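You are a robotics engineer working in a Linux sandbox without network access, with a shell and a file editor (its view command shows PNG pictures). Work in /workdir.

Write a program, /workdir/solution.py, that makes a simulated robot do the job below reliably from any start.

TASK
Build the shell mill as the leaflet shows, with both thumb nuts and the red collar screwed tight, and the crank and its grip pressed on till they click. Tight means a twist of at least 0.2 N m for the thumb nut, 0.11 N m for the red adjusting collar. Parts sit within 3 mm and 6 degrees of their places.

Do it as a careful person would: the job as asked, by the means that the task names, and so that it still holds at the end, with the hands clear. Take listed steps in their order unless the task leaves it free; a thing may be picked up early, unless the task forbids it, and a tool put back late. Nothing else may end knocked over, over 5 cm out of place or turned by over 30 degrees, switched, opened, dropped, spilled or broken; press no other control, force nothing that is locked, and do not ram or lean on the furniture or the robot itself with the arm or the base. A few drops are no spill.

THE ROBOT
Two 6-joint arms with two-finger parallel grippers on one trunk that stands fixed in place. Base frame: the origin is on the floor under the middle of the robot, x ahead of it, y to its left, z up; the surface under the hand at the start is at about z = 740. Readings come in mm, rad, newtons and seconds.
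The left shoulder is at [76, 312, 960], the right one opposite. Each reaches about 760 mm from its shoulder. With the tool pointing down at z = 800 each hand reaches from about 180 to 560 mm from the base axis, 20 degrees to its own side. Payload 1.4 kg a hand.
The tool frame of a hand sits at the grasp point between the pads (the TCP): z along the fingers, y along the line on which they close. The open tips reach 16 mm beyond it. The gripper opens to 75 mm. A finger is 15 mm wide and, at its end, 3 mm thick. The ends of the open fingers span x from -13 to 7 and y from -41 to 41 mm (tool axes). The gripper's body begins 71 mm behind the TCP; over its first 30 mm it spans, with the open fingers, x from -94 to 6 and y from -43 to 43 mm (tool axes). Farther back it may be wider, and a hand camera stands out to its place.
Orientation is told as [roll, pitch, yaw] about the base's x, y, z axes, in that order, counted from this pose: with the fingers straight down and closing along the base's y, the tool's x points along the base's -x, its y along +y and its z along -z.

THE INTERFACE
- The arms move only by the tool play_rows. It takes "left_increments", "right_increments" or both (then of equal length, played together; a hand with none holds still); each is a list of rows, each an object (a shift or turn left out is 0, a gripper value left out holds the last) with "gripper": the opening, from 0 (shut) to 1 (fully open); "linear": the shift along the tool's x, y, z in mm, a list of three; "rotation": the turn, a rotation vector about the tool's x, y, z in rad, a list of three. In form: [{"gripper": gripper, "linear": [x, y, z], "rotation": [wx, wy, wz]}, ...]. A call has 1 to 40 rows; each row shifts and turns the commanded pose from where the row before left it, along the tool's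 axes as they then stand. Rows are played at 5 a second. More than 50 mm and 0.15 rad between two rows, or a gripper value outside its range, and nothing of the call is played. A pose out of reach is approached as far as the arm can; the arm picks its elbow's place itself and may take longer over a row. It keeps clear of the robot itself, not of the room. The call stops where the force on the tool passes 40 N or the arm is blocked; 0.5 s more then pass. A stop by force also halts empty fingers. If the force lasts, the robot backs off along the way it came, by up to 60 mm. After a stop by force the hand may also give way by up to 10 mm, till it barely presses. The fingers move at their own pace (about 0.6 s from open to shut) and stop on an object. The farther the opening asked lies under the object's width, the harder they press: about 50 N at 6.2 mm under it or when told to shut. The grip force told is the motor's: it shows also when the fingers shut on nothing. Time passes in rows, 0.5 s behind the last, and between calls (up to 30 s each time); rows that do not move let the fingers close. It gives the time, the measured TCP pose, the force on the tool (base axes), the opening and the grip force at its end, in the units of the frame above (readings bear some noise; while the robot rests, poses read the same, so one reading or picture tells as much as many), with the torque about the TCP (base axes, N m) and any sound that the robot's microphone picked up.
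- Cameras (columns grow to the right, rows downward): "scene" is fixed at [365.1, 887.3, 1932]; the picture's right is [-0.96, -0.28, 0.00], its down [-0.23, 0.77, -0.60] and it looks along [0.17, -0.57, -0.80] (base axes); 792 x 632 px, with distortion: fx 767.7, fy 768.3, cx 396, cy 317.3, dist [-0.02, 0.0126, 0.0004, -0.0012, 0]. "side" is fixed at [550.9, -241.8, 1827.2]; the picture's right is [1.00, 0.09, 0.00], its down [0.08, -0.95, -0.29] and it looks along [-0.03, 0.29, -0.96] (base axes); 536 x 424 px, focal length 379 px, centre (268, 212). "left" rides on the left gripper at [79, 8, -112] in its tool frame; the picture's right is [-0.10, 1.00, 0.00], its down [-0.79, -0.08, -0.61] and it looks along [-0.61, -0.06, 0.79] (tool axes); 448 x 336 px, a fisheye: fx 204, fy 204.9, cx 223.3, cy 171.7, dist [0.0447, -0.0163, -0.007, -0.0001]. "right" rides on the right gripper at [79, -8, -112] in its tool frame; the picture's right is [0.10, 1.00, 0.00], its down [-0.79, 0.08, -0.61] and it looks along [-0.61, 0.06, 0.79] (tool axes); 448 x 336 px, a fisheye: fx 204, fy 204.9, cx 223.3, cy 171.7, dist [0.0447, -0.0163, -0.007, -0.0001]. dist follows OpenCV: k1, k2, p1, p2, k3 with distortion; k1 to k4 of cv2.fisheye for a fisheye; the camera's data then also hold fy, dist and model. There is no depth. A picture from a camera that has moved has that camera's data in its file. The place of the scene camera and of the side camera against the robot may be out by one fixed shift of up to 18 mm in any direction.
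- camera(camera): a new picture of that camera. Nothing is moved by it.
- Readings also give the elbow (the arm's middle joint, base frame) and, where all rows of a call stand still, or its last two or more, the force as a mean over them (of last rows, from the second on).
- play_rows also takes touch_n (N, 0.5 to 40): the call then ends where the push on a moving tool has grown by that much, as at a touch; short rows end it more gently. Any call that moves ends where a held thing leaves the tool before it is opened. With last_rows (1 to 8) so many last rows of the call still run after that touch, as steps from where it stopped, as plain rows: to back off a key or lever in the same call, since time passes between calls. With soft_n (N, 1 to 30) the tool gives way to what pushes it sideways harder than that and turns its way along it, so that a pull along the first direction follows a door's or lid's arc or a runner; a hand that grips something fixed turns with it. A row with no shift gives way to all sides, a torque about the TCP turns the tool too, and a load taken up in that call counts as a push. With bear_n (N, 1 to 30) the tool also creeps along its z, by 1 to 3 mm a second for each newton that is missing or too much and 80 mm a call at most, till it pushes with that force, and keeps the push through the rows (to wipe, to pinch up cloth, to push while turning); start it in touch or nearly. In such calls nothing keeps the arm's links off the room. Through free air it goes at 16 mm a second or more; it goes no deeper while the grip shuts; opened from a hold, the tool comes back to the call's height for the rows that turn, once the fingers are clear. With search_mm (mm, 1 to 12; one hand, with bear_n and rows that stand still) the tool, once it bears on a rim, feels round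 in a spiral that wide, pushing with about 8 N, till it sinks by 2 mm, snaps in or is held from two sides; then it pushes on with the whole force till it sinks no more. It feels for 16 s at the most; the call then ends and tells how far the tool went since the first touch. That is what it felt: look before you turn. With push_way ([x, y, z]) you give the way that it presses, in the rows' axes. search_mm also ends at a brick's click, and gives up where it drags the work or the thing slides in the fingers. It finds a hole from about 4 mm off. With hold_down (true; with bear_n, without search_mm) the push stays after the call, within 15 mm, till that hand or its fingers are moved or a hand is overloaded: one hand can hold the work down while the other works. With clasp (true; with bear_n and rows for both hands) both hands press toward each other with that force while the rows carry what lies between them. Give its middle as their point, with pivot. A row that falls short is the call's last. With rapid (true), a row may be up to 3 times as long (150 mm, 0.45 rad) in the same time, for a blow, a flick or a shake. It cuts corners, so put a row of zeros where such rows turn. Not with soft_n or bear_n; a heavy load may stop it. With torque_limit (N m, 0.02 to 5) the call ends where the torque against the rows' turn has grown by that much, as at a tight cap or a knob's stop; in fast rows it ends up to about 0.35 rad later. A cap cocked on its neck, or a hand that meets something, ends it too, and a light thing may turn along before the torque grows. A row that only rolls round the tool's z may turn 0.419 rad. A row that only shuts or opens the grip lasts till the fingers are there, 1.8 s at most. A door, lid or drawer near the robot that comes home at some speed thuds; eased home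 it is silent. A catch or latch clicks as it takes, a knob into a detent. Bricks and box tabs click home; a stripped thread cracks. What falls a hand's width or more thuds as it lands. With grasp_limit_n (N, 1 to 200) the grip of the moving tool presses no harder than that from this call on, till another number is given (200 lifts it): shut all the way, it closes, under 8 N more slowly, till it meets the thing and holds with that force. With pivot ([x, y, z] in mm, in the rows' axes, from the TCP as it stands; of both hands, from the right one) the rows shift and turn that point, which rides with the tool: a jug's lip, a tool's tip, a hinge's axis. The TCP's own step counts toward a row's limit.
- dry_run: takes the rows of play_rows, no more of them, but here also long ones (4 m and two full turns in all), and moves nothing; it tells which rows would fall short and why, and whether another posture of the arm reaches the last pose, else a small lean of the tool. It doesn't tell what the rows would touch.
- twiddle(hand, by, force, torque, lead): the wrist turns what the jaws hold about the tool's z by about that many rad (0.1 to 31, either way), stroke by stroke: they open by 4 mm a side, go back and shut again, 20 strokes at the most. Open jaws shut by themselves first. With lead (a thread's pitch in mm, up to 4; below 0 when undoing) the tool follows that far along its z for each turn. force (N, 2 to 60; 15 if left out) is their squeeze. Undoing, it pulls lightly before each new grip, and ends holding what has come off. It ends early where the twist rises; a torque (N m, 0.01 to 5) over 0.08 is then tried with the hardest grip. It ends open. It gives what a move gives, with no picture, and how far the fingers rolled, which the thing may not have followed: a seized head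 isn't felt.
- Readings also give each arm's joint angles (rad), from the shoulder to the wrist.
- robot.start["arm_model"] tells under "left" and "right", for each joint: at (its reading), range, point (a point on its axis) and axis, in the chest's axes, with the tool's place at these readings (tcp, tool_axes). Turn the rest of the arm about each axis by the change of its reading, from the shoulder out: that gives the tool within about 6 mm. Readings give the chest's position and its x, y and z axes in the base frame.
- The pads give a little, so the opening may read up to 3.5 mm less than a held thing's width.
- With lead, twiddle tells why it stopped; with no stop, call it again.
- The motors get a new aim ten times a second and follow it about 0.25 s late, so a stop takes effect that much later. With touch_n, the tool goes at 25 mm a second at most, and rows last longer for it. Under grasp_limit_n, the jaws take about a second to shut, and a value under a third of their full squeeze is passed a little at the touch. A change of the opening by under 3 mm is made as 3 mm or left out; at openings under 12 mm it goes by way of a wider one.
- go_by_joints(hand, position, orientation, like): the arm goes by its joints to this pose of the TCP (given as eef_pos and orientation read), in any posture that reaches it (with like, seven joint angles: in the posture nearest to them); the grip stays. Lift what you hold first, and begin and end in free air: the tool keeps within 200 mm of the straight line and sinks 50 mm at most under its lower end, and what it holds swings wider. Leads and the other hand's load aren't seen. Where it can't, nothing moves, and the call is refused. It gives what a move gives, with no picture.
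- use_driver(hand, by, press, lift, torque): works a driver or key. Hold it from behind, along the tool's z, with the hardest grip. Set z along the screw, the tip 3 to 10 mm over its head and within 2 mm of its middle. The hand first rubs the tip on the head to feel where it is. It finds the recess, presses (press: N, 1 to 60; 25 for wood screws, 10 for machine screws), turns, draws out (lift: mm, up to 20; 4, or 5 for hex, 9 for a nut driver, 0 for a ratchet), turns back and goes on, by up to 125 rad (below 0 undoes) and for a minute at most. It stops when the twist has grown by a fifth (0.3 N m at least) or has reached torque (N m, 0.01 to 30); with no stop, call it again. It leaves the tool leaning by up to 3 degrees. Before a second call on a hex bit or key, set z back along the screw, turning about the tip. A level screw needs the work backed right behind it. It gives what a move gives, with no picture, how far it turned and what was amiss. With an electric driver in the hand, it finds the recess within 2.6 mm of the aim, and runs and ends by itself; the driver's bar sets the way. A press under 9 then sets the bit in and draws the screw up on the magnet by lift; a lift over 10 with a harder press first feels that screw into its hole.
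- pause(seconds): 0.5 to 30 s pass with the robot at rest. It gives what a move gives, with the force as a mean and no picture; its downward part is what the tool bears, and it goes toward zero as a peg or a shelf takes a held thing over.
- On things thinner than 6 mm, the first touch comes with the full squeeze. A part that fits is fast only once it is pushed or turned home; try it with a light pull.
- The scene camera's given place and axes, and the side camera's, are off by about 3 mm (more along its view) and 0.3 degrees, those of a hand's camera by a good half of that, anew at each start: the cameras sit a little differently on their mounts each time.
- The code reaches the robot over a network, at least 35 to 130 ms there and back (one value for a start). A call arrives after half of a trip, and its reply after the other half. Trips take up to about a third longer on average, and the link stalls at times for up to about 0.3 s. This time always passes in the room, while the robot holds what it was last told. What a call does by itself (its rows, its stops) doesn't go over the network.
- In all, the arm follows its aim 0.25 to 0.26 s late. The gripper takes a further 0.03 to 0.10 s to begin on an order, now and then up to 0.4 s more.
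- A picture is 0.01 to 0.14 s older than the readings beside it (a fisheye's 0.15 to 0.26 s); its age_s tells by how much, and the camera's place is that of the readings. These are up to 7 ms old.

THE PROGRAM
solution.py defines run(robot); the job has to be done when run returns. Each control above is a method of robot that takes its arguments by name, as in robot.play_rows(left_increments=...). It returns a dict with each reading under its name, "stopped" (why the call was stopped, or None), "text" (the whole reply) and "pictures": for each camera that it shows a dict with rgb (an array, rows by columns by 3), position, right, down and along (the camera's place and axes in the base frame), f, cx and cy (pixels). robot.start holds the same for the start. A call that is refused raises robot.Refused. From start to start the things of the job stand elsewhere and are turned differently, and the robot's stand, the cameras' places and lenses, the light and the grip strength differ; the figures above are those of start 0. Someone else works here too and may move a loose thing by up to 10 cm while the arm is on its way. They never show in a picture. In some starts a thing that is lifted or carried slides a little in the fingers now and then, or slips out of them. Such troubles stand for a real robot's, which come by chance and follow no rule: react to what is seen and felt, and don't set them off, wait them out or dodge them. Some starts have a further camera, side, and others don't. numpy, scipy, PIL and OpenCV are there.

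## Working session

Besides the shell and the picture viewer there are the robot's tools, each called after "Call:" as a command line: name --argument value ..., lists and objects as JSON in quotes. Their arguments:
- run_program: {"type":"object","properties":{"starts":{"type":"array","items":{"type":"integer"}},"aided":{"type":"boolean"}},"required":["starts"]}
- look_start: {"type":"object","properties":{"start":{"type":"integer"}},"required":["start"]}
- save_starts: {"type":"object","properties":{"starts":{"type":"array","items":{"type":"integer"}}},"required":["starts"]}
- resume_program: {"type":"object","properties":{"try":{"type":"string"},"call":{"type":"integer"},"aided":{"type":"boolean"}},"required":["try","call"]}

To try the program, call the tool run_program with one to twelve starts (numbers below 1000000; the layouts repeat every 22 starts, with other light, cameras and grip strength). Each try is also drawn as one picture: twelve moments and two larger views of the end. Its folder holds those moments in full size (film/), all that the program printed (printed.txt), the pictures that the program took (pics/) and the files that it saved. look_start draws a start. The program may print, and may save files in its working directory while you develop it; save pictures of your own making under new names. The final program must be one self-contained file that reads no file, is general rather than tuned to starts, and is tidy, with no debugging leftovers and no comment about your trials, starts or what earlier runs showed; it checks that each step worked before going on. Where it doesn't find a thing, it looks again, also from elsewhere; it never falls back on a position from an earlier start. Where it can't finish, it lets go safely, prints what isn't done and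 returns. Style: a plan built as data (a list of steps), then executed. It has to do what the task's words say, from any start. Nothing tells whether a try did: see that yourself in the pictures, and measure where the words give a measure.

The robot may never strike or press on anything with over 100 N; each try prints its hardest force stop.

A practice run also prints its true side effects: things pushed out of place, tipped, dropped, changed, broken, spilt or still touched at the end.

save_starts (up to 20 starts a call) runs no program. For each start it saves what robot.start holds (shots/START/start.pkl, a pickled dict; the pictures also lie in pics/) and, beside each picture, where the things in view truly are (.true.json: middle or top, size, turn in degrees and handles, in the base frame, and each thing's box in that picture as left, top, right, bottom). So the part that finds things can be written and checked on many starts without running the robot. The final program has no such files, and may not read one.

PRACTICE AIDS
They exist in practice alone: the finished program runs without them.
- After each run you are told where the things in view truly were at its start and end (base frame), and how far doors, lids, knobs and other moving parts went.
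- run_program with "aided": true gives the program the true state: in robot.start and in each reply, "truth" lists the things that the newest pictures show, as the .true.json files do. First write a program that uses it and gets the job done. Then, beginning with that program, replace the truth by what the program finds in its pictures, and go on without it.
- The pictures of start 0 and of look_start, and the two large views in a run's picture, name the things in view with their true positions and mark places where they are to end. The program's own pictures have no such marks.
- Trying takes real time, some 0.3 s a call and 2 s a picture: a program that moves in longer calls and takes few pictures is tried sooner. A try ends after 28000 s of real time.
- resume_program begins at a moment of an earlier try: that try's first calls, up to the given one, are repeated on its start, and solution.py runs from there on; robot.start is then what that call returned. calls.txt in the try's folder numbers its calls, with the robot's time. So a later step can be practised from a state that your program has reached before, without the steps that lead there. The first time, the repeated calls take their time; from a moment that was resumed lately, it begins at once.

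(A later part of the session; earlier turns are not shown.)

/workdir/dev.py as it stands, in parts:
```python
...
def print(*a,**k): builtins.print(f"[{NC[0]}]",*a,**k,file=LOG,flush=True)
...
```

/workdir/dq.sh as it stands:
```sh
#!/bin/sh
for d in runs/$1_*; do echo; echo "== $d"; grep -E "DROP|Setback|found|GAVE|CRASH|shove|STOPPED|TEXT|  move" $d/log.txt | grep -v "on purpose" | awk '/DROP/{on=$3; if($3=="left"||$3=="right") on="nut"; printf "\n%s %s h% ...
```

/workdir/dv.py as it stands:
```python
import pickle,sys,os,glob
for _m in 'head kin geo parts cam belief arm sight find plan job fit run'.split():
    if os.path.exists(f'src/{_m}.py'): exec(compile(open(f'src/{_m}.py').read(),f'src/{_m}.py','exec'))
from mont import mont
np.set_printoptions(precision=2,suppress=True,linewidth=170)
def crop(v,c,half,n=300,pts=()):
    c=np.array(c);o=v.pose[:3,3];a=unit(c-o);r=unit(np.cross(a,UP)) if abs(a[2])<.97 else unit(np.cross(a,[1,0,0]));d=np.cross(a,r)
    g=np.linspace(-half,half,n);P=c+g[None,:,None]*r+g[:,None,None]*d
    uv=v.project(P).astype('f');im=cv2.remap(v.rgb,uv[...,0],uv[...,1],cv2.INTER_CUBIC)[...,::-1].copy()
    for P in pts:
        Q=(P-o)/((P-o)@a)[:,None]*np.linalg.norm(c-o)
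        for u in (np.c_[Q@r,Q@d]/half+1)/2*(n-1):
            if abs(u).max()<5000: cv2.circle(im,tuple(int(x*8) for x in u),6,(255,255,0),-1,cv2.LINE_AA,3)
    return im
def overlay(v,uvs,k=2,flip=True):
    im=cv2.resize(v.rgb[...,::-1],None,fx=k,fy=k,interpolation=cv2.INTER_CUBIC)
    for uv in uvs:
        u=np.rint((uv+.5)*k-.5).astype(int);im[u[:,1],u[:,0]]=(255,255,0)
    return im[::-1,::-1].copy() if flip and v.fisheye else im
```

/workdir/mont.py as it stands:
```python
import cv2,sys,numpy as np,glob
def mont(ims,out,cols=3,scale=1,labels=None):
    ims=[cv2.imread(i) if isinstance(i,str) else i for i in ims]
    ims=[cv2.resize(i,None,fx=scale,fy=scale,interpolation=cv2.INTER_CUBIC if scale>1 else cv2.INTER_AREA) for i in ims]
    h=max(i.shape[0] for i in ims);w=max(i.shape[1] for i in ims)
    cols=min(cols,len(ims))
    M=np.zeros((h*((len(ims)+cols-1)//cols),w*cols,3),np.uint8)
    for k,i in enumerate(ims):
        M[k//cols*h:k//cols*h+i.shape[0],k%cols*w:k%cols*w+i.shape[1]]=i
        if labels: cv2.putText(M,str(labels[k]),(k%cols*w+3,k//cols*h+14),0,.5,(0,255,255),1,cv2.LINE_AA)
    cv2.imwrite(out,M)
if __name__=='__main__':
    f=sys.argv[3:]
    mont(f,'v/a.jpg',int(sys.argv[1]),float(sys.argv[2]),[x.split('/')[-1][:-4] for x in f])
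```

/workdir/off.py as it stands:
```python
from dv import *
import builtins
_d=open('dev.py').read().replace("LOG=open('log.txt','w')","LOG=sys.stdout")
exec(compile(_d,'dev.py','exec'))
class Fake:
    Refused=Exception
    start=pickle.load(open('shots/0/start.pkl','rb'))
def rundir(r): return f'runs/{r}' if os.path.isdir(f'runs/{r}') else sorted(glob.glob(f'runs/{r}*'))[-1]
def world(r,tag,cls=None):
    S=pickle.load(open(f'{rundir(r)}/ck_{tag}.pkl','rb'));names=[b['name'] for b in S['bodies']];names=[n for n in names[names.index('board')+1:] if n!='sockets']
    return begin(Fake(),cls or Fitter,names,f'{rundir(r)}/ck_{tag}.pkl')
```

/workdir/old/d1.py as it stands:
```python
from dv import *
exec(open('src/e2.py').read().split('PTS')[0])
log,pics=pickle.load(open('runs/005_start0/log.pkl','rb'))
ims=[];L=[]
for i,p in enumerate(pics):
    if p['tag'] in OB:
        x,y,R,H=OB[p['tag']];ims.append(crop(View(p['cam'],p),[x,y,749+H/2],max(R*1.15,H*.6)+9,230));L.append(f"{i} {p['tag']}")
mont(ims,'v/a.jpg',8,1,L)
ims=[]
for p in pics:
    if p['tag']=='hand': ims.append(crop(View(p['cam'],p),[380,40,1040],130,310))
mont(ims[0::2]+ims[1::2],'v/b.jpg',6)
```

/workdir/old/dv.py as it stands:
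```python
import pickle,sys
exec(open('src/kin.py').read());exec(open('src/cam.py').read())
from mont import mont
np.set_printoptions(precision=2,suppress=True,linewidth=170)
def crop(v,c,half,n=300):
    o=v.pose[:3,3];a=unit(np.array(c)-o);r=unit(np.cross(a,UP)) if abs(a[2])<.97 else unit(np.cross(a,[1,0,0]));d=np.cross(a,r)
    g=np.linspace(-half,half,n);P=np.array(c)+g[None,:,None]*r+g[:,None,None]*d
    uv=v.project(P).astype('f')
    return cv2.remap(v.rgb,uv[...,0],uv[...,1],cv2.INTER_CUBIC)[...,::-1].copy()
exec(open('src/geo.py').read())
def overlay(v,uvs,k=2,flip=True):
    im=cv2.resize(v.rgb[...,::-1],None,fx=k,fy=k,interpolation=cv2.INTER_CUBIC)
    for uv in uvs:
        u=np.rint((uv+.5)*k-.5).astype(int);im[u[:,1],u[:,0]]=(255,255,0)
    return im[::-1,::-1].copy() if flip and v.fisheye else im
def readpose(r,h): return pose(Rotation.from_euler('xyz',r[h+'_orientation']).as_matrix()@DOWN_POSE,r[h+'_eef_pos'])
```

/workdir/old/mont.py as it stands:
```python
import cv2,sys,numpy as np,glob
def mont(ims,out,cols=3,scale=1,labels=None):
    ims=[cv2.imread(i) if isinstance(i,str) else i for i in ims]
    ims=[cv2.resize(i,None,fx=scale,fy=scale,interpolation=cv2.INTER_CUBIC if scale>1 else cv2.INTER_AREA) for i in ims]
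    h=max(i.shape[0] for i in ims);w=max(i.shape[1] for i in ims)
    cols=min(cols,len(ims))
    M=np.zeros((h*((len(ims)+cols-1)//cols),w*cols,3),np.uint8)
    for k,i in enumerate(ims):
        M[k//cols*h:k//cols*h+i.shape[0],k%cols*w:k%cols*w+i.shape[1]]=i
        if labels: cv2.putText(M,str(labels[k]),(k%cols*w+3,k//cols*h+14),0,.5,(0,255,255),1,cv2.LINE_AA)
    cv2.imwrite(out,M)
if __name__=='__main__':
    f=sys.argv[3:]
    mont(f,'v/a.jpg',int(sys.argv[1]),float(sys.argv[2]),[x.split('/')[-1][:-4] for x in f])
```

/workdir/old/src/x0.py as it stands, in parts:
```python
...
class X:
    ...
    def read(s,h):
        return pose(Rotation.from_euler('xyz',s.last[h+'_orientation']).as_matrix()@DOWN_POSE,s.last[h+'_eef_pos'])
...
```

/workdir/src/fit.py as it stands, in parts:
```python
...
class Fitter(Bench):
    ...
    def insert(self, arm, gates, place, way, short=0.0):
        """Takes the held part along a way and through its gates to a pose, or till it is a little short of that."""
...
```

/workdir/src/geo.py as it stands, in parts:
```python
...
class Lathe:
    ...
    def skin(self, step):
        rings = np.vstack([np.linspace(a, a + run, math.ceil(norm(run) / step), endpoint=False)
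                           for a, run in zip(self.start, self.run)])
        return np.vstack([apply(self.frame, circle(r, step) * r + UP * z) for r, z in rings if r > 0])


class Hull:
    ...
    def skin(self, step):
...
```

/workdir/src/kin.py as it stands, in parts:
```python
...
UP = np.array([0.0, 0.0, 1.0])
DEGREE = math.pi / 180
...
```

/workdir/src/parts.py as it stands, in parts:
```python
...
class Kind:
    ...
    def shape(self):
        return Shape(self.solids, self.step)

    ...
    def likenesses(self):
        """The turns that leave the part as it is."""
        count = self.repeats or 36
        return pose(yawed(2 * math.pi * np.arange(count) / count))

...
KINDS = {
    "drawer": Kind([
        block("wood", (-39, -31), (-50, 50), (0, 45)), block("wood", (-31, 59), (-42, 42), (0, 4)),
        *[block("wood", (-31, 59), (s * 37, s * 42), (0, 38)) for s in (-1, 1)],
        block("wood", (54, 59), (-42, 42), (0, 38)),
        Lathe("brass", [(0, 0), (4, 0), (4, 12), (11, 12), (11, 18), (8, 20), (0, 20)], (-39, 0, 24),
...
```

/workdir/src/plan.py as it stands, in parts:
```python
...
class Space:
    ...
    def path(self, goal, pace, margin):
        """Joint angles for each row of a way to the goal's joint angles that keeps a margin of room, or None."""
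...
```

```bash
cd /workdir && ./dq.sh 049 | cut -c1-900; grep -n "DROP foot" -A70 runs/049_start2014/log.txt | cut -c1-170
```

```text
== runs/049_start2005

[186] foot h53: | 0.60 | 0.55 m m m
[265] spindle h125: | 0.48 | 0.53 m m
[322] sweeper h69: | 0.61 | 0.66 m m
[391] cone h106: | 0.75 | 0.67 m m
[454] worm h93: | 0.62 | 0.49 m m
[523] housing h156: | 0.74 | 0.76 m m
[599] ring h93: | 0.43 | 0.46 m m
[664] hopper h58: | 0.66 | 0.61 m m | TEXT heard: thud
[726] guard h123: | 0.74(t12) | 0.58(t13) m m | TEXT heard: thud
[797] bridge h138: | 0.73 | 0.72 m m
[871] top h102: | 0.76 | 0.72 m m
[953] nut h54: | 0.59(t45) | 0.54(t46) m m
[1120] nut h128: | 0.78 | 0.72 m m
[1414] collar h128: | 0.84 | 0.78 m m
[1539] crank h96: | 0.62 | 0.60 m m | TEXT heard: snap m
[1619] brush h55: | 0.44(t88) | 0.41(t88) | 0.53(t89) | 0.41(t88) | NOGRASP | 0.51(t88) | 0.44(t88) | 0.51(t88) | 0.44(t88) m m m
[1806] grip h81: | 0.52 | 0.49 m m | TEXT heard: snap
== runs/049_start2009

[138] foot h70: | 0.72 | 0.64 m m | TEXT heard: thud
[194] spindle h147: | 0.44(t50) | 0.44(t93) | 0.50(t97) | 0.50(t91) | NOGRASP | 0.50(t88) | 0.56(t90) | NOGRASP | 0.48(t90) | 0.51(t90) | NOGRASP | 0.50(t88) | 0.50(t92) | NOGRASP | 0.51(t88) | 0.47(t90) | NOGRASP | 0.51(t86) | 0.43(t92) | 0.48(t90) | 0.37(t94) | NOGRASP | 0.39(t95) | 0.55(t91) | 0.47(t92) |   shove spindle [ 0. 55.  0.] | NOGRASP | 0.47(t84) | 0.42(t92) | 0.45(t91) | 0.47(t89) | NOGRASP | 0.49(t89) | 0.53(t91) | 0.55(t91) | NOGRASP | 0.52(t90) | 0.52(t91) | NOGRASP | 0.49(t88) | 0.51(t90) | NOGRASP | GAVE UP spindle
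== runs/049_start2014

[195] foot h87: | 0.38(t180) | 0.41(t83) | 0.37(t64) | 0.29(t69) m m
[287] spindle h125: | 0.50 | 0.53 m | the spindle doesn't go on m | the spindle doesn't go on m | the spindle doesn't go on m | the spindle doesn't go on | 0.49(t92) | 0.41(t93) | 0.46(t88) | 0.44(t94) | NOGRASP | 0.50(t93) | 0.50(t92) m | the spindle doesn't go on | 0.36(t89) | 0.64(t79) | 0.50(t89) | NOGRASP | 0.47(t93) | 0.50(t90) | NOGRASP | 0.49(t87) | 0.49(t91) | 0.52(t92) | 0.50(t93) |   shove spindle [-39. -39.   0.] | NOGRASP | 0.50(t92) | 0.55(t90) | NOGRASP | 0.54(t92) | 0.44(t91) | 0.39(t91) | 0.36(t91) m | the spindle doesn't go on | GAVE UP spindle
== runs/049_start2020

[244] foot h54: | 0.34(t67) | 0.25(t73) | 0.34(t71) | 0.27(t76) m m | the foot doesn't go on | 0.70(t2) | 0.60 m m
[438] spindle h86: | 0.42(t90) | 0.47(t89) | 0.44(t92) | 0.45(t90) | 0.47(t90) | 0.46(t92) | NOGRASP | 0.49(t91) | 0.47(t92) m m m
[584] sweeper h88: | 0.55 | 0.65 m m | TEXT heard: thud
[654] cone h135: | 0.63 | 0.55 m | STOPPED stopped in row 5 (left hand): the held thing left the tool; th | the cone has slipped out of the jaws | 0.63 | 0.61 m m
[750] worm h25: | 0.58 | 0.55 m m
[812] housing h74: | 0.77 | 0.80 m m m
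[896] ring h64: | 0.57 | 0.43 | 0.56 | 0.47 m m
[985] hopper h35: | 0.67 | 0.64 m m
[1049] guard h92: | 0.76 | 0.62 m m | TEXT heard: thud
[1107] bridge h154: | 0.72 | 0.62 m m
[1189] top h114: | 0.70 | 0.60 m m
[1259] nut h101: | 0.76 | 0.61 m m
[1415] nut h108: | 0.73 | 0.71 m m | TEXT heard: thud
[1757] collar h154: | 0.84 | 0.71 m m | STOPPED stopped in row 5 (right hand): the held thing left the tool; t | the crank has slipped out of the jaws | 0.60 | 0.62 m | TEXT heard: thud
[1904] crank h155: | 0.60 | 0.65 m m | TEXT heard: snap m
[1994] brush h59: | 0.48(t87) | 0.44(t88) | 0.50(t87) | 0.49(t88) m m m m
[2135] grip h116: | 0.50 | 0.54 m m | TEXT heard: snap
78:[195] DROP foot 6 height 87
79-[196] Setback: dropped on purpose foot
80-[196]    at perform lower bring insert carry carry travel arrive
81-[196] CHECKPOINT f196 t 353.3 cpu 36
82-[205] found foot:0.38(t180)
83-[211] found foot:0.41(t83)
84-[237] found foot:0.37(t64)
85-[243] found foot:0.29(t69)
86-[245]   confirm foot 0.3
87-[245]   route foot cost 4.9 n 1 checked 2
88-[245]   move left (0, 0, 16.3) from [-159.   43.    9.] h-57 p-5 to [-0. -0. 58.] h-10 p65 short 6.0 cpu 0.7
89-[248]   hover 0.38
90-[250]   hover 0.31
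91-[251]   grasp miss [ 0.58 -0.71  2.16]
92-[252]   grasp miss [ 0.01 -0.17  1.15]
93-[253]   gap 18.9 22 53.3
94-[255]   track 0.13 slid 0.0 0.0
95-[255]   track 0.28 slid 3.9 10.8 WIDE
96-[260]   track 0.25 slid 1.0 4.8
97-[260]   track 0.33 slid 1.5 1.9 WIDE
98-[263]   track 0.25 slid 0.6 0.4
99-[263]   track 0.41 slid 5.8 1.2 WIDE
100-[263]   gate miss [ 0.47  2.1  -3.39] [-0.9   0.97 -0.39] False
101-[267]   track 0.33 slid 0.7 1.1
102-[267]   gate miss [ 0.92 -0.37  4.53] [-0.42  0.77  0.62] False
103-[268]   sink [ 1.95 -0.02  3.44] [-0.05 -0.58  0.05]
104-[269]   sink [1.39 0.22 1.26] [-0.05 -0.36  0.04]
105-[269]   lowered [ 1.24  0.11 65.26] short 6.0
106-[273]   seated [-0.49  1.21 59.04] [-0.87  0.49 -0.  ] 0.33
107-[274] CHECKPOINT 3 t 516.7 cpu 52
108-[277]   confirm spindle 0.74
109-[277]   route spindle cost 4.0 n 1 checked 2
110-[277]   move left (0, 0, 82) from [ 25. 144.  73.] h-20 p50 to [-0.  0. 61.] h-20 p50 short 0.0 cpu 1.1
111-[280]   hover 0.68
112-[282]   hover 0.73
113-[283]   grasp miss [ 0.53  0.1  -0.66]
114-[284]   gap 6.6 8 53.3
115-[286]   track 0.61 slid 0.2 0.2
116-[287] DROP spindle 4 height 125
117-[288] Setback: dropped on purpose spindle
118-[288]    at perform lower bring insert carry carry travel arrive
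119-[288] CHECKPOINT f288 t 546.6 cpu 53
120-[298] found spindle:0.50
121-[305] found spindle:0.53
122-[307]   confirm spindle 0.71
123-[307]   route spindle cost 2.2 n 1 checked 2
124-[307]   move left (0, 0, 82) from [ 27. 146.  73.] h-29 p49 to [-0.  0. 61.] h10 p50 short 0.0 cpu 1.1
125-[310]   hover 0.62
126-[312]   hover 0.67
127-[313]   grasp miss [ 0.79 -0.06  0.33]
128-[314]   gap 6.8 8 53.0
129-[316]   track 0.60 slid 0.1 0.5
130-[320]   track 0.55 slid 0.9 0.1
131-[320]   guide [-0.33  1.38 59.11]
132-[323]   track 0.53 slid 0.1 0.1
133-[323]   guide [-0.36  1.46 59.15]
134-[323]   gate miss [ 3.65 -1.38  5.96] [-0.34 -0.65  0.2 ] False
135-[327]   track 0.56 slid 0.1 0.1
136-[327]   guide [-0.37  1.62 59.18]
137-[327]   gate miss [ 3.49 -2.87  5.65] [-0.8  -1.03 -0.09] False
138-[331]   track 0.53 slid 0.3 0.0
139-[331]   guide [-0.55  1.62 59.2 ]
140-[331]   gate miss [ 1.51 -1.6   5.89] [-0.43 -0.44 -0.08] False
141-[335]   track 0.58 slid 0.1 0.1
142-[335]   guide [-0.64  1.71 59.2 ]
143-[335]   gate miss [ 1.15 -0.39  6.31] [-0.17 -0.26 -0.  ] False
144-[336]   sink [10.83 -6.05  9.12] [-1.43 -2.47  0.34]
145-[337]   bore [ 7.95 -4.75 10.83]
146-[338]   sink [12.06 -7.44  6.98] [-1.66 -2.62  0.21]
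147-[342]   track 0.56 slid 0.2 0.1
148-[342]   guide [-0.4   1.65 59.25]
```

```bash
cd /workdir && ls runs/049_start2009 | head -60; ls runs/049_start2009/pics | tail -8; cat d3.py | head -60; cat d1.py
```

```text
calls.txt
ck_0.pkl
ck_1.pkl
ck_2.pkl
ck_3.pkl
ck_end.pkl
ck_f139.pkl
ck_f195.pkl
ck_f227.pkl
ck_f243.pkl
ck_f259.pkl
ck_f275.pkl
ck_f291.pkl
ck_f339.pkl
ck_f366.pkl
ck_f400.pkl
ck_f422.pkl
ck_f438.pkl
ck_f454.pkl
film
film.png
log.txt
pics
printed.txt
rec.pkl
solution.py
trace.pkl
501_left.json
501_left.png
503_left.json
503_left.png
505_left.json
505_left.png
508_left.json
508_left.png
from d1 import *
import re
r='049_start2009'
for f in sorted(glob.glob(f'runs/{r}/ck_f*.pkl'))[1:]:
    t=re.search(r'ck_(.*)\.pkl',f)[1];w=world(r,t);b=w.parts['spindle']
    if not b.known: continue
    z=w.plank.pose[2,3]
    P(t,(apply(inverse(w.mill.pose)@b.pose,b.pivot)+[555,-100,749]).round(1),'axis',b.pose[:3,2].round(2),'h',round(Router(w,b).hardship(b.pose),1),end=' ')
    F=Finder.__new__(Finder);F.world=w
    pl=F.lay(b.shape,b.kind.rests[1],np.array([[*b.middle[:2],math.atan2(b.pose[1,2],b.pose[0,2]),0]]))[0]
    P('laid',(apply(pl,b.pivot)[2]-z).round(1),round(Router(w,b).hardship(pl),1),round(Router(w,b).hardship(shifted(pl,UP*(z-apply(pl,b.shape.skin)[:,2].min()))),1))
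# d1.py make | run k n [fails.pkl]
from off import *
import dv,off
dv.print=off.print=lambda *a,**k:None
P=builtins.print
RUNS=[d.split('/')[1] for d in sorted(glob.glob('runs/03[68]_*/ck_19.pkl'))]
IDX=[0,2,3,4,5,6,7,8,9,10,11,12,13,14,16,17,18,19]
def make():
    rg=np.random.default_rng(1);C=[]
    for r in RUNS:
        for i in IDX:
            w=world(r,str(i));b=w.parts[PLAN[i].part]
            if not b.known: continue
            F=Finder.__new__(Finder);F.world=w;others=w.surfaces([b]);n=len(b.kind.rests)
            k=int(rg.integers(n))
            for _ in range(200):
                xy=(b.middle+(w.mill.middle-b.middle)*rg.uniform(0,.6))[:2]+rg.normal(0,35,2)
                pl=F.lay(b.shape,b.kind.rests[k],np.array([[*xy,rg.uniform(0,6.28),0]]))[0]
                sk=apply(pl,b.shape.skin)
                if b.shape.distance(apply(inverse(pl),others)).min()>1 and np.ptp(w.floor(sk))<1 and apply(inverse(w.plank.pose),sk)[:,0].min()>-270 and w.mill.shape.distance(apply(inverse(w.mill.pose),sk+UP*55)).min()>0: C.append((r,i,k,pl));break
    pickle.dump(C,open('/tmp/cases.pkl','wb'));P(len(C))
def test(c):
    r,i,k,pl=c;w=world(r,str(i));s=PLAN[i];b=w.parts[s.part];b.put(pl);w.setbacks=2
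    if i==0: goals=w.halts(b,b.kind.rests[:1])
    else: goals=[w.way_down(s)]
    t=time.time();out=[]
    for n in range(4):
        st=Stop(b.pose,UP*max(32.,w.headroom(b,b.pose)))
        try: m=w.next_move(b,st,goals,())
        except Setback: out.append('FAIL h=%.1f'%Router(w,b).hardship(b.pose));break
        out.append(f'{m.arm.name[0]}{[id(x) for x in b.kind.bites+SPARE_BITES.get(b.kind,[])].index(id(m.bite))}>{lean_of(m.place):.0f}')
        if m.stop in goals or lean_of(m.place)<5: break
        if tipping_of(b.kind,m.place)>4: break
        b.put(m.place)
    P(r,i,s.part,'lean %.0f'%lean_of(pl),apply(inverse(w.mill.pose)@pl,b.pivot).round(),*out,'%.0fs'%(time.time()-t),flush=True)
if __name__=='__main__':
    if sys.argv[1]=='make':
        for n,k in KINDS.items(): P(n,[round(lean_of(r)) for r in k.rests])
        make()
    else:
        C=pickle.load(open('/tmp/cases.pkl','rb'))
        if len(sys.argv)>4:
            keep={tuple(l.split()[:2]) for l in open(sys.argv[4])};C=[c for c in C if (c[0],str(c[1])) in keep]
        for c in C[int(sys.argv[2])::int(sys.argv[3])]: test(c)
```

```bash
cd /workdir && cat off.py dv.py mk.sh | head -60; timeout 500 python3 d3.py; cmp solution.py old/final_b.py && echo SAME; grep -i -A3 spindle runs/049_start2009/printed.txt | head; ls -d runs/0[34]* | tr '\n' ' '
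```

```text
from dv import *
import builtins
_d=open('dev.py').read().replace("LOG=open('log.txt','w')","LOG=sys.stdout")
exec(compile(_d,'dev.py','exec'))
class Fake:
    Refused=Exception
    start=pickle.load(open('shots/0/start.pkl','rb'))
def rundir(r): return f'runs/{r}' if os.path.isdir(f'runs/{r}') else sorted(glob.glob(f'runs/{r}*'))[-1]
def world(r,tag,cls=None):
    S=pickle.load(open(f'{rundir(r)}/ck_{tag}.pkl','rb'));names=[b['name'] for b in S['bodies']];names=[n for n in names[names.index('board')+1:] if n!='sockets']
    return begin(Fake(),cls or Fitter,names,f'{rundir(r)}/ck_{tag}.pkl')
import pickle,sys,os,glob
for _m in 'head kin geo parts cam belief arm sight find plan job fit run'.split():
    if os.path.exists(f'src/{_m}.py'): exec(compile(open(f'src/{_m}.py').read(),f'src/{_m}.py','exec'))
from mont import mont
np.set_printoptions(precision=2,suppress=True,linewidth=170)
def crop(v,c,half,n=300,pts=()):
    c=np.array(c);o=v.pose[:3,3];a=unit(c-o);r=unit(np.cross(a,UP)) if abs(a[2])<.97 else unit(np.cross(a,[1,0,0]));d=np.cross(a,r)
    g=np.linspace(-half,half,n);P=c+g[None,:,None]*r+g[:,None,None]*d
    uv=v.project(P).astype('f');im=cv2.remap(v.rgb,uv[...,0],uv[...,1],cv2.INTER_CUBIC)[...,::-1].copy()
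    for P in pts:
        Q=(P-o)/((P-o)@a)[:,None]*np.linalg.norm(c-o)
        for u in (np.c_[Q@r,Q@d]/half+1)/2*(n-1):
            if abs(u).max()<5000: cv2.circle(im,tuple(int(x*8) for x in u),6,(255,255,0),-1,cv2.LINE_AA,3)
    return im
def overlay(v,uvs,k=2,flip=True):
    im=cv2.resize(v.rgb[...,::-1],None,fx=k,fy=k,interpolation=cv2.INTER_CUBIC)
    for uv in uvs:
        u=np.rint((uv+.5)*k-.5).astype(int);im[u[:,1],u[:,0]]=(255,255,0)
    return im[::-1,::-1].copy() if flip and v.fisheye else im
#!/bin/sh
# mk.sh [dev file]: build solution.py
cd /workdir; : > solution.py
for m in head kin geo parts cam belief arm sight find plan job fit run; do [ -f src/$m.py ] && cat src/$m.py >> solution.py; done
for f in "$@"; do cat $f >> solution.py; done
python3 -c "compile(open('solution.py').read(),'s','exec')"
f227 [701.7 218.  747.7] axis [-0.24  0.97 -0.  ] h inf laid -3.0 inf inf
f243 [701.6 219.2 746.9] axis [-0.26  0.96  0.01] h inf laid -3.0 inf inf
f259 [698.3 220.3 748.2] axis [-0.27  0.96  0.01] h inf laid -3.0 inf inf
f275 [704.4 212.4 745.4] axis [-0.2   0.98 -0.04] h inf laid -3.0 inf inf
f291 [693.8 238.3 748.6] axis [-0.26  0.96  0.01] h inf laid -3.0 inf inf
f339 [362.4  94.8 753. ] axis [ 0.27  0.96 -0.1 ] h inf laid 6.0 1.3 -2.1
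f400 [695.6 256.8 745.1] axis [ 0.25 -0.97 -0.  ] h inf laid -3.0 inf inf
f422 [714.9 185.9 744.6] axis [-0.17  0.98 -0.05] h inf laid -3.0 inf inf
f438 [706.3 212.6 745.3] axis [ 0.31 -0.95 -0.04] h inf laid -3.0 inf inf
f454 [705.6 216.5 745.3] axis [-0.23  0.97 -0.01] h inf laid -3.0 inf inf
SAME
runs/030_start10 runs/030_start11 runs/030_start15 runs/030_start16 runs/030_start18 runs/030_start21 runs/030_start3 runs/030_start9 runs/031_start16 runs/032_start12 runs/033_start12 runs/034_start12 runs/035_start10 runs/036_start23 runs/036_start24 runs/036_start28 runs/036_start29 runs/036_start30 runs/036_start35 runs/036_start36 runs/036_start37 runs/036_start38 runs/036_start39 runs/037_start38 runs/038_start44 runs/038_start47 runs/038_start48 runs/038_start49 runs/038_start53 runs/038_start54 runs/038_start55 runs/038_start56 runs/038_start62 runs/038_start63 runs/038_start64 runs/038_start65 runs/039_start53 runs/040_start1000 runs/040_start1001 runs/040_start1002 runs/040_start1003 runs/040_start1004 runs/040_start1005 runs/040_start1006 runs/040_start1007 runs/040_start1008 runs/040_start1009 runs/040_start1010 runs/040_start1011 runs/041_start1002 runs/041_start1005 runs/041_start1007 runs/042_start1009 runs/043_start1003 runs/043_start1009 runs/043_start1011 runs/044_start1009 runs/045_start44 runs/046_start56 runs/047_start2002 runs/047_start2003 runs/047_start2004 runs/047_start2005 runs/047_start2006 runs/047_start2007 runs/047_start2008 runs/047_start2009 runs/047_start2010 runs/047_start2011 runs/048_start2012 runs/048_start2013 runs/048_start2014 runs/048_start2015 runs/048_start2016 runs/048_start2017 runs/048_start2018 runs/048_start2019 runs/048_start2020 runs/048_start2021 runs/048_start2022 runs/048_start2023 runs/049_start2005 runs/049_start2009 runs/049_start2014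 runs/049_start2020 
```

```bash
cd /workdir && cat > /tmp/tk.py <<'E'
import glob,re
for f in sorted(glob.glob('runs/0[234]*/log.txt')):
    L=open(f).read().split('\n');last={}
    for i,l in enumerate(L):
        m=re.match(r'\[\d+\] found (.*)',l)
        if m and not l.split('] ')[1].startswith('  '):
            for n,s,t in re.findall(r'((?:left |right )?[a-z]+):([\d.]+)(?:\(t(\d+)\))?',m[1]): last[n]=(float(s),int(t or 0))
        m=re.match(r'\[\d+\]   confirm (.*) ([\d.]+)',l)
        if m: cur=m[1];cs=m[2]
        m=re.match(r'\[\d+\]   gap ([\d.]+) ([\d.]+)',l)
        if m and last.get(cur,(0,0))[1]>30:
            tr=[x.split()[2] for x in L[i+1:i+3] if '  track' in x and x.split()[0]==L[i+1].split()[0]]
            nxt=[x.split('] ',1)[1][:50] for x in L[i+1:i+60] if 'Setback' in x or 'seated' in x or 'confirm' in x][:1]
            print(f.split('/')[1],cur,last[cur],'conf',cs,'gap',m[1],m[2],tr,nxt)
            if tr: last.pop(cur)
E
python3 /tmp/tk.py
```

```text
028_start1 worm (0.37, 86) conf 0.49 gap 20.8 23 ['0.59'] ['  confirm worm 0.4']
028_start5 grip (0.26, 81) conf 0.32 gap 26.1 27.4 ['0.10', '0.34'] ['  seated [ -1.29 -74.56 204.46] [-0.41 -0.89 -0.  ']
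028_start7 worm (0.36, 89) conf 0.37 gap 21.2 23 ['0.40'] ['  seated [ -0.25   0.05 118.2 ] [ 0.03 -0.19 -0.  ']
030_start11 right nut (0.6, 45) conf 0.66 gap 26.2 27.6 ['0.84'] ['  seated [  0.76 -58.04 178.18] [0.35 0.7  0.  ] 0']
030_start18 foot (0.33, 76) conf 0.33 gap 19.3 22 ['0.51'] ['  seated [ 0.72 -0.23 58.77] [-0.84 -0.97  0.  ] 0']Traceback (most recent call last):
  File "/tmp/tk.py", line 13, in <module>
    nxt=[x.split('] ',1)[1][:50] for x in L[i+1:i+60] if 'Setback' in x or 'seated' in x or 'confirm' in x][:1]
         ~~~~~~~~~~~~~~~^^^
IndexError: list index out of range
```

```bash
cd /workdir && sed -i "s/nxt=\[x.split('\] ',1)\[1\]/nxt=[x.split('] ',1)[-1]/" /tmp/tk.py && python3 /tmp/tk.py; cat f7.py; grep -n "class View" -A60 src/cam.py | head -90; grep -n "def refine" -B2 -A32 src/sight.py; grep -n "def snap" -A22 src/sight.py; grep -n "^SUPPORTED\|SUPPORTED =" src/*.py
```

```text
028_start1 worm (0.37, 86) conf 0.49 gap 20.8 23 ['0.59'] ['  confirm worm 0.4']
028_start5 grip (0.26, 81) conf 0.32 gap 26.1 27.4 ['0.10', '0.34'] ['  seated [ -1.29 -74.56 204.46] [-0.41 -0.89 -0.  ']
028_start7 worm (0.36, 89) conf 0.37 gap 21.2 23 ['0.40'] ['  seated [ -0.25   0.05 118.2 ] [ 0.03 -0.19 -0.  ']
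030_start11 right nut (0.6, 45) conf 0.66 gap 26.2 27.6 ['0.84'] ['  seated [  0.76 -58.04 178.18] [0.35 0.7  0.  ] 0']
030_start18 foot (0.33, 76) conf 0.33 gap 19.3 22 ['0.51'] ['  seated [ 0.72 -0.23 58.77] [-0.84 -0.97  0.  ] 0']
032_start12 sweeper (0.33, 34) conf 0.3 gap 28.6 44 [] ["Setback: the jaws didn't close on the sweeper as p"]
032_start12 sweeper (0.33, 34) conf 0.32 gap 28.2 44 [] ["Setback: the jaws didn't close on the sweeper as p"]
036_start23 worm (0.33, 85) conf 0.47 gap 21.0 23 ['0.31'] ['  confirm worm 0.37']
036_start28 top (0.55, 75) conf 0.75 gap 21.1 24 ['0.50'] ['  confirm top 0.88']
036_start29 worm (0.37, 89) conf 0.39 gap 21.1 23 ['0.48'] ['  seated [  0.07   0.36 118.09] [-0.27  0.59  0.  ']
036_start37 grip (0.29, 179) conf 0.28 gap 25.8 27.4 ['0.66'] ['  confirm grip 0.48']
036_start37 grip (0.36, 83) conf 0.48 gap 25.8 27.4 ['0.46'] ['  seated [  0.73 -74.43 203.13] [ 0.23  0.22 -0.  ']
036_start38 right nut (0.38, 90) conf 0.38 gap 24.7 27.6 ['0.54'] ['  confirm right nut 0.49']
036_start38 grip (0.35, 84) conf 0.66 gap 26.0 27.4 ['0.32'] ['  seated [ -1.34 -74.22 203.76] [ 0.4  -0.28 -0.  ']
036_start39 right nut (0.65, 40) conf 0.66 gap 26.8 27.6 ['0.88'] ['  seated [  0.77 -58.53 178.08] [-0.06  0.5   0.  ']
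038_start49 grip (0.37, 83) conf 0.57 gap 26.1 27.4 ['0.42'] ['  seated [ -0.66 -74.39 203.3 ] [ 0.42  0.24 -0.  ']
038_start53 grip (0.36, 85) conf 0.54 gap 25.9 27.4 ['0.38'] ['  seated [ -1.11 -74.27 203.43] [-0.29 -1.19 -0.  ']
038_start54 right nut (0.44, 46) conf 0.64 gap 24.8 27.6 ['0.75'] ['  seated [  1.09 -57.97 177.79] [ 0.69  0.02 -0.  ']
038_start55 right nut (0.55, 46) conf 0.59 gap 26.6 27.6 ['0.85'] ['  seated [  1.18 -58.68 178.22] [-0.05  0.81 -0.  ']
038_start56 sweeper (0.47, 88) conf 0.63 gap 27.5 30 ['0.31', '0.55'] ['  confirm sweeper 0.56']
038_start62 foot (0.38, 76) conf 0.37 gap 19.4 22 ['0.44'] ['  seated [-0.18 -0.59 57.83] [-0.4   0.15 -0.  ] 0']
041_start1002 sweeper (0.52, 88) conf 0.53 gap 28.1 30 [] ['  confirm grip 0.71']
041_start1005 grip (0.32, 179) conf 0.24 gap 25.9 27.4 [] ['  confirm worm 0.54']
049_start2005 left nut (0.54, 46) conf 0.7 gap 26.6 27.6 ['0.44'] ['  seated [ -0.24  58.11 178.41] [ 0.22 -0.05 -0.  ']
049_start2005 brush (0.44, 88) conf 0.69 gap 10.6 12 ['0.43'] ['  confirm brush 0.62']
049_start2014 foot (0.29, 69) conf 0.3 gap 18.9 22 ['0.13', '0.28'] ['  seated [-0.49  1.21 59.04] [-0.87  0.49 -0.  ] 0']
049_start2014 spindle (0.5, 92) conf 0.41 gap 6.8 8 ['0.70'] ["Setback: the spindle doesn't go on"]
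049_start2014 spindle (0.36, 91) conf 0.45 gap 6.8 8 ['0.59'] ["Setback: the spindle doesn't go on"]
049_start2020 foot (0.36, 76) conf 0.36 gap 19.2 22 ['0.36'] ['Setback: dropped on purpose foot']
049_start2020 foot (0.27, 76) conf 0.6 gap 19.6 22 ['0.76'] ['  confirm foot 0.35']
049_start2020 spindle (0.47, 92) conf 0.52 gap 7.0 8 ['0.69'] ['  confirm spindle 0.58']
049_start2020 brush (0.49, 88) conf 0.77 gap 10.8 12 ['0.49'] ['  confirm brush 0.67']
from f2 import *
from scipy.optimize import minimize
def leaf(w,d,h): return Shape([Hull('white',[(x,y,z) for y in(-w,w) for x,z in((0,0),(d,h),(2*d,0))])],12.)
def fs(view,shape,best):
    for span,step,yaws,blur in((160,5.,range(-24,25,4),5.),(15,2.,range(-3,4),2.5)):
        line=np.arange(-span,span+.1,step);shifts,found=np.array(list(itertools.product(line,line,[0.]))),[]
        for yaw in yaws:
            place=best@pose(yawed(yaw*DEGREE));sight=Sight(view,shape,place,spacing=10.);uv=view.project(sight.points+shifts[:,None])
            sc=(view.edge_score(uv,sight.normals,blur)*view.shows(uv)).mean(1);found.append((sc.max(),shifted(place,shifts[sc.argmax()])))
        fit,best=max(found,key=lambda e:e[0])
    return fit,best
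ims=[]
for s in(0,1,12,16):
    D,V=load(s);VV=[v for v in V if v.name=='left']
    for v in V: v.hands=hands_of(v)
    fit,p=fs(VV[7],leaf(210,100,280),D['mill']@pose(position=[190,200,-9]))
    o=[]
    for w,d,h in itertools.product((208,210,212),(80,90,95,100,105,110),(275,279,283,287)):
        sh=leaf(w,d,h);q=p
        for _ in range(2): q,su=refine(VV,sh,q,[],spreads(yaw=3,level=10))
        o.append((su,w,d,h,q))
    o.sort(key=lambda e:-e[0]);print(s,fit,[np.round(a[:4],2).tolist() for a in o[:4]],o[0][4][:3,3]-D['mill'][:3,3])
    for v in VV[7:9]: ims.append(overlay(v,[Sight(v,leaf(*o[0][1:4]),o[0][4]).uv],1))
mont(ims,'v/a.jpg',4)
7:class View:
8-    """A picture with its lens and the pose of its camera (x right, y down, z along)."""
9-
10-    def __init__(self, name, picture):
11-        self.name = name
12-        self.rgb = np.ascontiguousarray(picture["rgb"])
13-        axes = np.column_stack([picture["right"], picture["down"], picture["along"]])
14-        self.told = pose(Rotation.from_matrix(axes).as_matrix(), picture["position"])
15-        self.pose, self.hands, self.supports = self.told.copy(), [], {}
16-        self.focal = np.array([picture["f"], picture.get("fy", picture["f"])], float)
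17-        self.centre = np.array([picture["cx"], picture["cy"]], float)
18-        self.fisheye = picture.get("model") == "fisheye"
19-        self.dist = np.array(picture.get("dist", np.zeros(5)), float)
20-
21-    def pixels(self, points):
22-        """Where points given in the camera's axes fall in the picture."""
23-        k, xy, z = self.dist, points[..., :2], points[..., 2]
24-        if self.fisheye:
25-            r = np.maximum(np.hypot(xy[..., 0], xy[..., 1]), 1e-9)
26-            t = np.arctan2(r, z)
27-            s = np.minimum(t * t, 1.9)
28-            flat = xy * (t * (1 + s * (k[0] + s * (k[1] + s * (k[2] + s * k[3])))) / r)[..., None]
29-        else:
30-            x, y = xy[..., 0] / np.maximum(z, 1.0), xy[..., 1] / np.maximum(z, 1.0)
31-            s = np.minimum(x * x + y * y, 1.5)
32-            gain = 1 + s * (k[0] + s * (k[1] + s * k[4]))
33-            flat = np.stack([x * gain + 2 * k[2] * x * y + k[3] * (s + 2 * x * x),
34-                             y * gain + 2 * k[3] * x * y + k[2] * (s + 2 * y * y)], -1)
35-        return flat * self.focal + self.centre
36-
37-    def rays(self, pixels):
38-        """Unit directions, in the camera's axes, of the rays through pixels."""
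39-        k, flat = self.dist, (np.asarray(pixels, float) - self.centre) / self.focal
40-        if self.fisheye:
41-            bent = np.maximum(np.hypot(flat[..., 0], flat[..., 1]), 1e-9)
42-            t = bent
43-            for _ in range(5):
44-                s = np.minimum(t * t, 1.9)
45-                t = bent / (1 + s * (k[0] + s * (k[1] + s * (k[2] + s * k[3]))))
46-            return np.concatenate([flat * (np.sin(t) / bent)[..., None], np.cos(t)[..., None]], -1)
47-        ray = np.concatenate([flat, np.ones_like(flat[..., :1])], -1)
48-        for _ in range(4):
49-            ray[..., :2] += flat - (self.pixels(ray) - self.centre) / self.focal
50-        return unit(ray)
51-
52-    def project(self, points):
53-        return self.pixels(apply(inverse(self.pose), points))
54-
55-    def slopes(self, points):
56-        """The pixels of base-frame points and their change with each coordinate (n x 2 x 3)."""
57-        uv = self.project(points[:, None] + np.vstack([np.zeros(3), 0.01 * np.eye(3)]))
58-        return uv[:, 0], (uv[:, 1:] - uv[:, :1]).transpose(0, 2, 1) / 0.01
59-
60-    def shows(self, uv, margin=3.0):
61-        inside = np.all((uv > margin) & (uv < np.array(self.rgb.shape[1::-1]) - 1 - margin), -1)
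62-        return inside & (norm(uv - self.centre) < 221 - margin) if self.fisheye else inside
63-
64-    @cached_property
65-    def gradient(self):
66-        smooth = cv2.GaussianBlur(self.rgb.astype(np.float32), (0, 0), 0.6)
67-        smooth *= 150.0 / np.percentile(smooth[::4, ::4].mean(-1), 80)
72-
73-
74:def refine(views, shape, place, things, doubt):
75-    """Fits a shape's pose to views whose cameras are taken as right; gives the pose and its support."""
76-    blockers, cov, support = [(thing.shape, thing.pose) for thing in things], np.diag(doubt ** 2), 0.0
77-    for blurs in ((1.8, 1.4, 1.1), (1.1, 0.8, 0.7, 0.7)):
78-        sights = [sight for view in views if len((sight := Sight(view, shape, place, blockers + view.hands)).uv) > 7]
79-        if not sights:
80-            break
81-        move = np.zeros(6)
82-        for sight in sights:
83-            sight.gather(move, 4.0)
84-        for blur in blurs:
85-            weight, pull = (sum(terms) for terms in zip(*(sight.weigh(move, blur) for sight in sights)))
86-            move = cov @ np.linalg.solve(np.eye(6) + weight @ cov, pull)
87-        place = shifted(turned(place, move[:3], sights[0].middle), move[3:])
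88-        support = support_by(sights)
89-    return place, support
90-
91-
92-def root_of(cov):
93-    values, vectors = np.linalg.eigh(cov)
94-    return vectors * np.sqrt(np.maximum(values, 0))
95-
96-
97-def anneal(score, sway, blurs, random, crowd=500):
98-    """The best standard-normal numbers by a score; one unit of each moves the pixels by its sway."""
99-    draws = random.normal(size=(crowd * (6 if sway.max() > 8 else 2), len(sway))) * 1.3
100-    draws[0] = 0
101-    for blur in blurs:
102-        best = draws[np.argsort(0.003 * dot(draws, draws) - score(draws.astype(np.float32), blur))[:30]]
103-        steps = random.normal(size=(crowd, len(sway))) / np.sqrt(4 + 2 * (sway / blur) ** 2)
104-        draws = np.vstack([best, best[(random.random(crowd) ** 2 * 30).astype(int)] + steps])
105-    return best[0]
106-
177:    def snap(self, name):
178-        time.sleep(0.3)
179-        view = View(name, self.robot.camera(camera=name)["pictures"][name])
180-        if name in self.arms:
181-            self.arms[name].moved([self.arms[name].motors_at(view.told @ inverse(self.arms[name].mount))])
182-        view.pose, view.hands = self.cameras[name].camera, self.hands()
183-        return view
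184-
185-    def lock(self, views, bodies):
186-        """Fits bodies and cameras to the newest views together; gives how well the pictures support each body."""
187-        belief, change = self.belief, np.zeros(len(self.belief.cov))
188-        for breadth in (1.0, 0.35, 0.12, 0.0):
189-            owners = {sight: body for view in views for body in bodies if len((sight := self.sight(view, body)).uv) > 7}
190-            if not owners:
191-                belief.nudge(-change)
192-                return dict.fromkeys(bodies, 0.0)
193-            link = np.vstack([body.motion(sight.middle) - self.cameras[sight.view.name].motion(sight.middle, lens=True)
194-                              for sight, body in owners.items()])
195-            cov = link @ belief.cov @ link.T
196-            move, travel = self.rough_move(list(owners), root_of(cov) * breadth)
197-            if travel < 3.0:
198-                break
199-            step = belief.cov @ link.T @ np.linalg.solve(cov + 1e-9 * np.diag(np.diag(cov) + 1e-6), move)
src/sight.py:4:SUPPORTED = 0.25  # the least share of a shape's edges that a picture has to show
```

```bash
cd /workdir && cat > /tmp/rs.py <<'E'
import sys;sys.path.insert(0,'.')
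from dv import *
for n,k in KINDS.items():
    out=[]
    for th in (None,0.95,0.97,0.985):
        planes, centre = ConvexHull(k.shape.skin).equations, k.shape.skin.mean(0)
        depths = planes[:, :3] @ centre + planes[:, 3]
        feet = centre - depths[:, None] * planes[:, :3]
        steady = (feet @ planes[:, :3].T + planes[:, 3]).max(1) < 1e-3
        downs = [-UP]
        for down in planes[steady, :3][np.argsort(-depths[steady])]:
            if (k.likenesses[:, :3, :3] @ down @ np.transpose(downs)).max() < (th or (0.9 if k.repeats else 0.8)):
                downs.append(down)
        out.append([round(math.acos(np.clip(-z,-1,1))/DEGREE) for x,y,z in downs])
    print(n,*out)
E
python3 /tmp/rs.py; cat f2.py | head -40; ls runs/049_start2014/pics | sed -n 200,230p | tr '\n' ' '; sed -n 195,212p runs/049_start2014/calls.txt | cut -c1-120
```

```text
drawer [0, 176, 90, 90, 90, 90, 90] [0, 176, 90, 90, 90, 90, 90] [0, 176, 90, 90, 90, 90, 90] [0, 176, 90, 90, 90, 90, 90]
foot [0, 180, 69] [0, 180, 69, 90, 36] [0, 180, 69, 90, 36] [0, 180, 69, 90, 36]
spindle [0, 92, 180] [0, 92, 180] [0, 92, 180] [0, 92, 180]
sweeper [0, 180, 90, 90, 90] [0, 180, 90, 90, 90] [0, 180, 90, 90, 90, 90] [0, 180, 90, 90, 90, 90]
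cone [0, 180, 112] [0, 180, 112] [0, 180, 112] [0, 180, 112]
worm [0, 90, 180] [0, 90, 180] [0, 90, 180] [0, 90, 180]
housing [0, 180, 90, 90] [0, 180, 90, 90] [0, 180, 90, 90] [0, 180, 90, 90, 90, 90]
ring [0, 180, 90] [0, 180, 90] [0, 180, 90] [0, 180, 90]
hopper [0, 180, 61, 61] [0, 180, 61, 61, 61] [0, 180, 61, 61, 61] [0, 180, 61, 61, 61, 61, 61]
guard [0, 180, 90, 90] [0, 180, 90, 90] [0, 180, 90, 90, 90] [0, 180, 90, 90, 90, 90, 90]
bridge [0, 90, 180, 139] [0, 90, 180, 139] [0, 90, 180, 139, 139] [0, 90, 180, 139, 139]
top [0, 180, 72] [0, 180, 72] [0, 180, 72] [0, 180, 72]
nut [0, 180, 90] [0, 180, 90] [0, 180, 90] [0, 180, 90]
collar [0, 180, 90] [0, 180, 90] [0, 180, 90] [0, 180, 90]
crank [0, 90, 90, 177] [0, 90, 90, 177] [0, 90, 90, 177] [0, 90, 90, 177]
grip [0, 81, 180] [0, 81, 180, 154] [0, 81, 180, 154] [0, 81, 180, 154]
brush [0, 88, 180] [0, 88, 180] [0, 88, 180] [0, 88, 180]
from f1 import *
import time
class W(World):
    def __init__(s,D):
        s.belief=Belief();s.random=np.random.default_rng(0);s.mill=Body(s.belief,'base',MILL,D['mill'])
        s.parts={n:Body(s.belief,n,KINDS[n.split()[-1]]) for n in [k for k in KINDS if k!='nut']+['left nut','right nut']}
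        for n in HOLDERS: s.parts[n].put(D['mill']@pose(position=HOLDERS[n]))
def setup(s):
    D,V=load(s);V=[v for v in V if v.tag not in('mill','scene')]
    for v in V: v.hands=hands_of(v)
    return D,V,W(D)
if __name__=='__main__':
  t=time.time()
  for n,k in KINDS.items(): aspects(k.shape);print(n,[(-r[2]).round(1).tolist() for r in k.rests])
  print(time.time()-t)
  for s in map(int,sys.argv[1:]):
    D,V,w=setup(s);t=time.time();F=Finder(w,V);print('init',time.time()-t);P=true_poses(D)
    for n,k in KINDS.items():
        if n in HOLDERS: continue
        o=[];t=time.time()
        for spot,ch in F.spots(k.shape,4):
            r=[F.search(k,rest,spot,ch) for rest in k.rests];b=max(r,key=lambda a:a[0])[1]
            d=[(norm(apply(b,k.shape.middle)-apply(p,KINDS[m].shape.middle)),m,tl) for m,p,tl in P];d=min(d)
            o.append(f"{d[1] if d[0]<45 else '?'}{'(%.0f t%d/%d)'%(d[0],d[2],math.acos(min(b[2,2],1))/DEGREE) if d[1]==n else ''} "+'/'.join('%.0f'%(100*a[0]) for a in r))
        print(n,'%.1fs'%(time.time()-t),' | '.join(o))
174_right.png 187_right.json 187_right.png 192_left.json 192_left.png 194_left.json 194_left.png 208_left.json 208_left.png 209_right.json 209_right.png 213_left.json 213_left.png 218_right.json 218_right.png 220_right.json 220_right.png 226_right.json 226_right.png 233_right.json 233_right.png 236_left.json 236_left.png 238_left.json 238_left.png 241_left.json 241_left.png 243_left.json 243_left.png 245_left.json 245_left.png 195 352.4 s play_rows
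196 353.3 s play_rows
197 354.1 s play_rows
198 358.1 s play_rows
199 361.8 s play_rows
200 362.2 s camera
201 366.1 s play_rows
202 369.5 s play_rows
203 369.9 s camera
204 374.5 s play_rows
205 374.9 s camera
206 383.1 s play_rows
207 383.5 s camera
208 387.9 s play_rows
209 388.4 s camera
210 393.7 s play_rows
211 394.1 s camera
212 402.4 s play_rows
```

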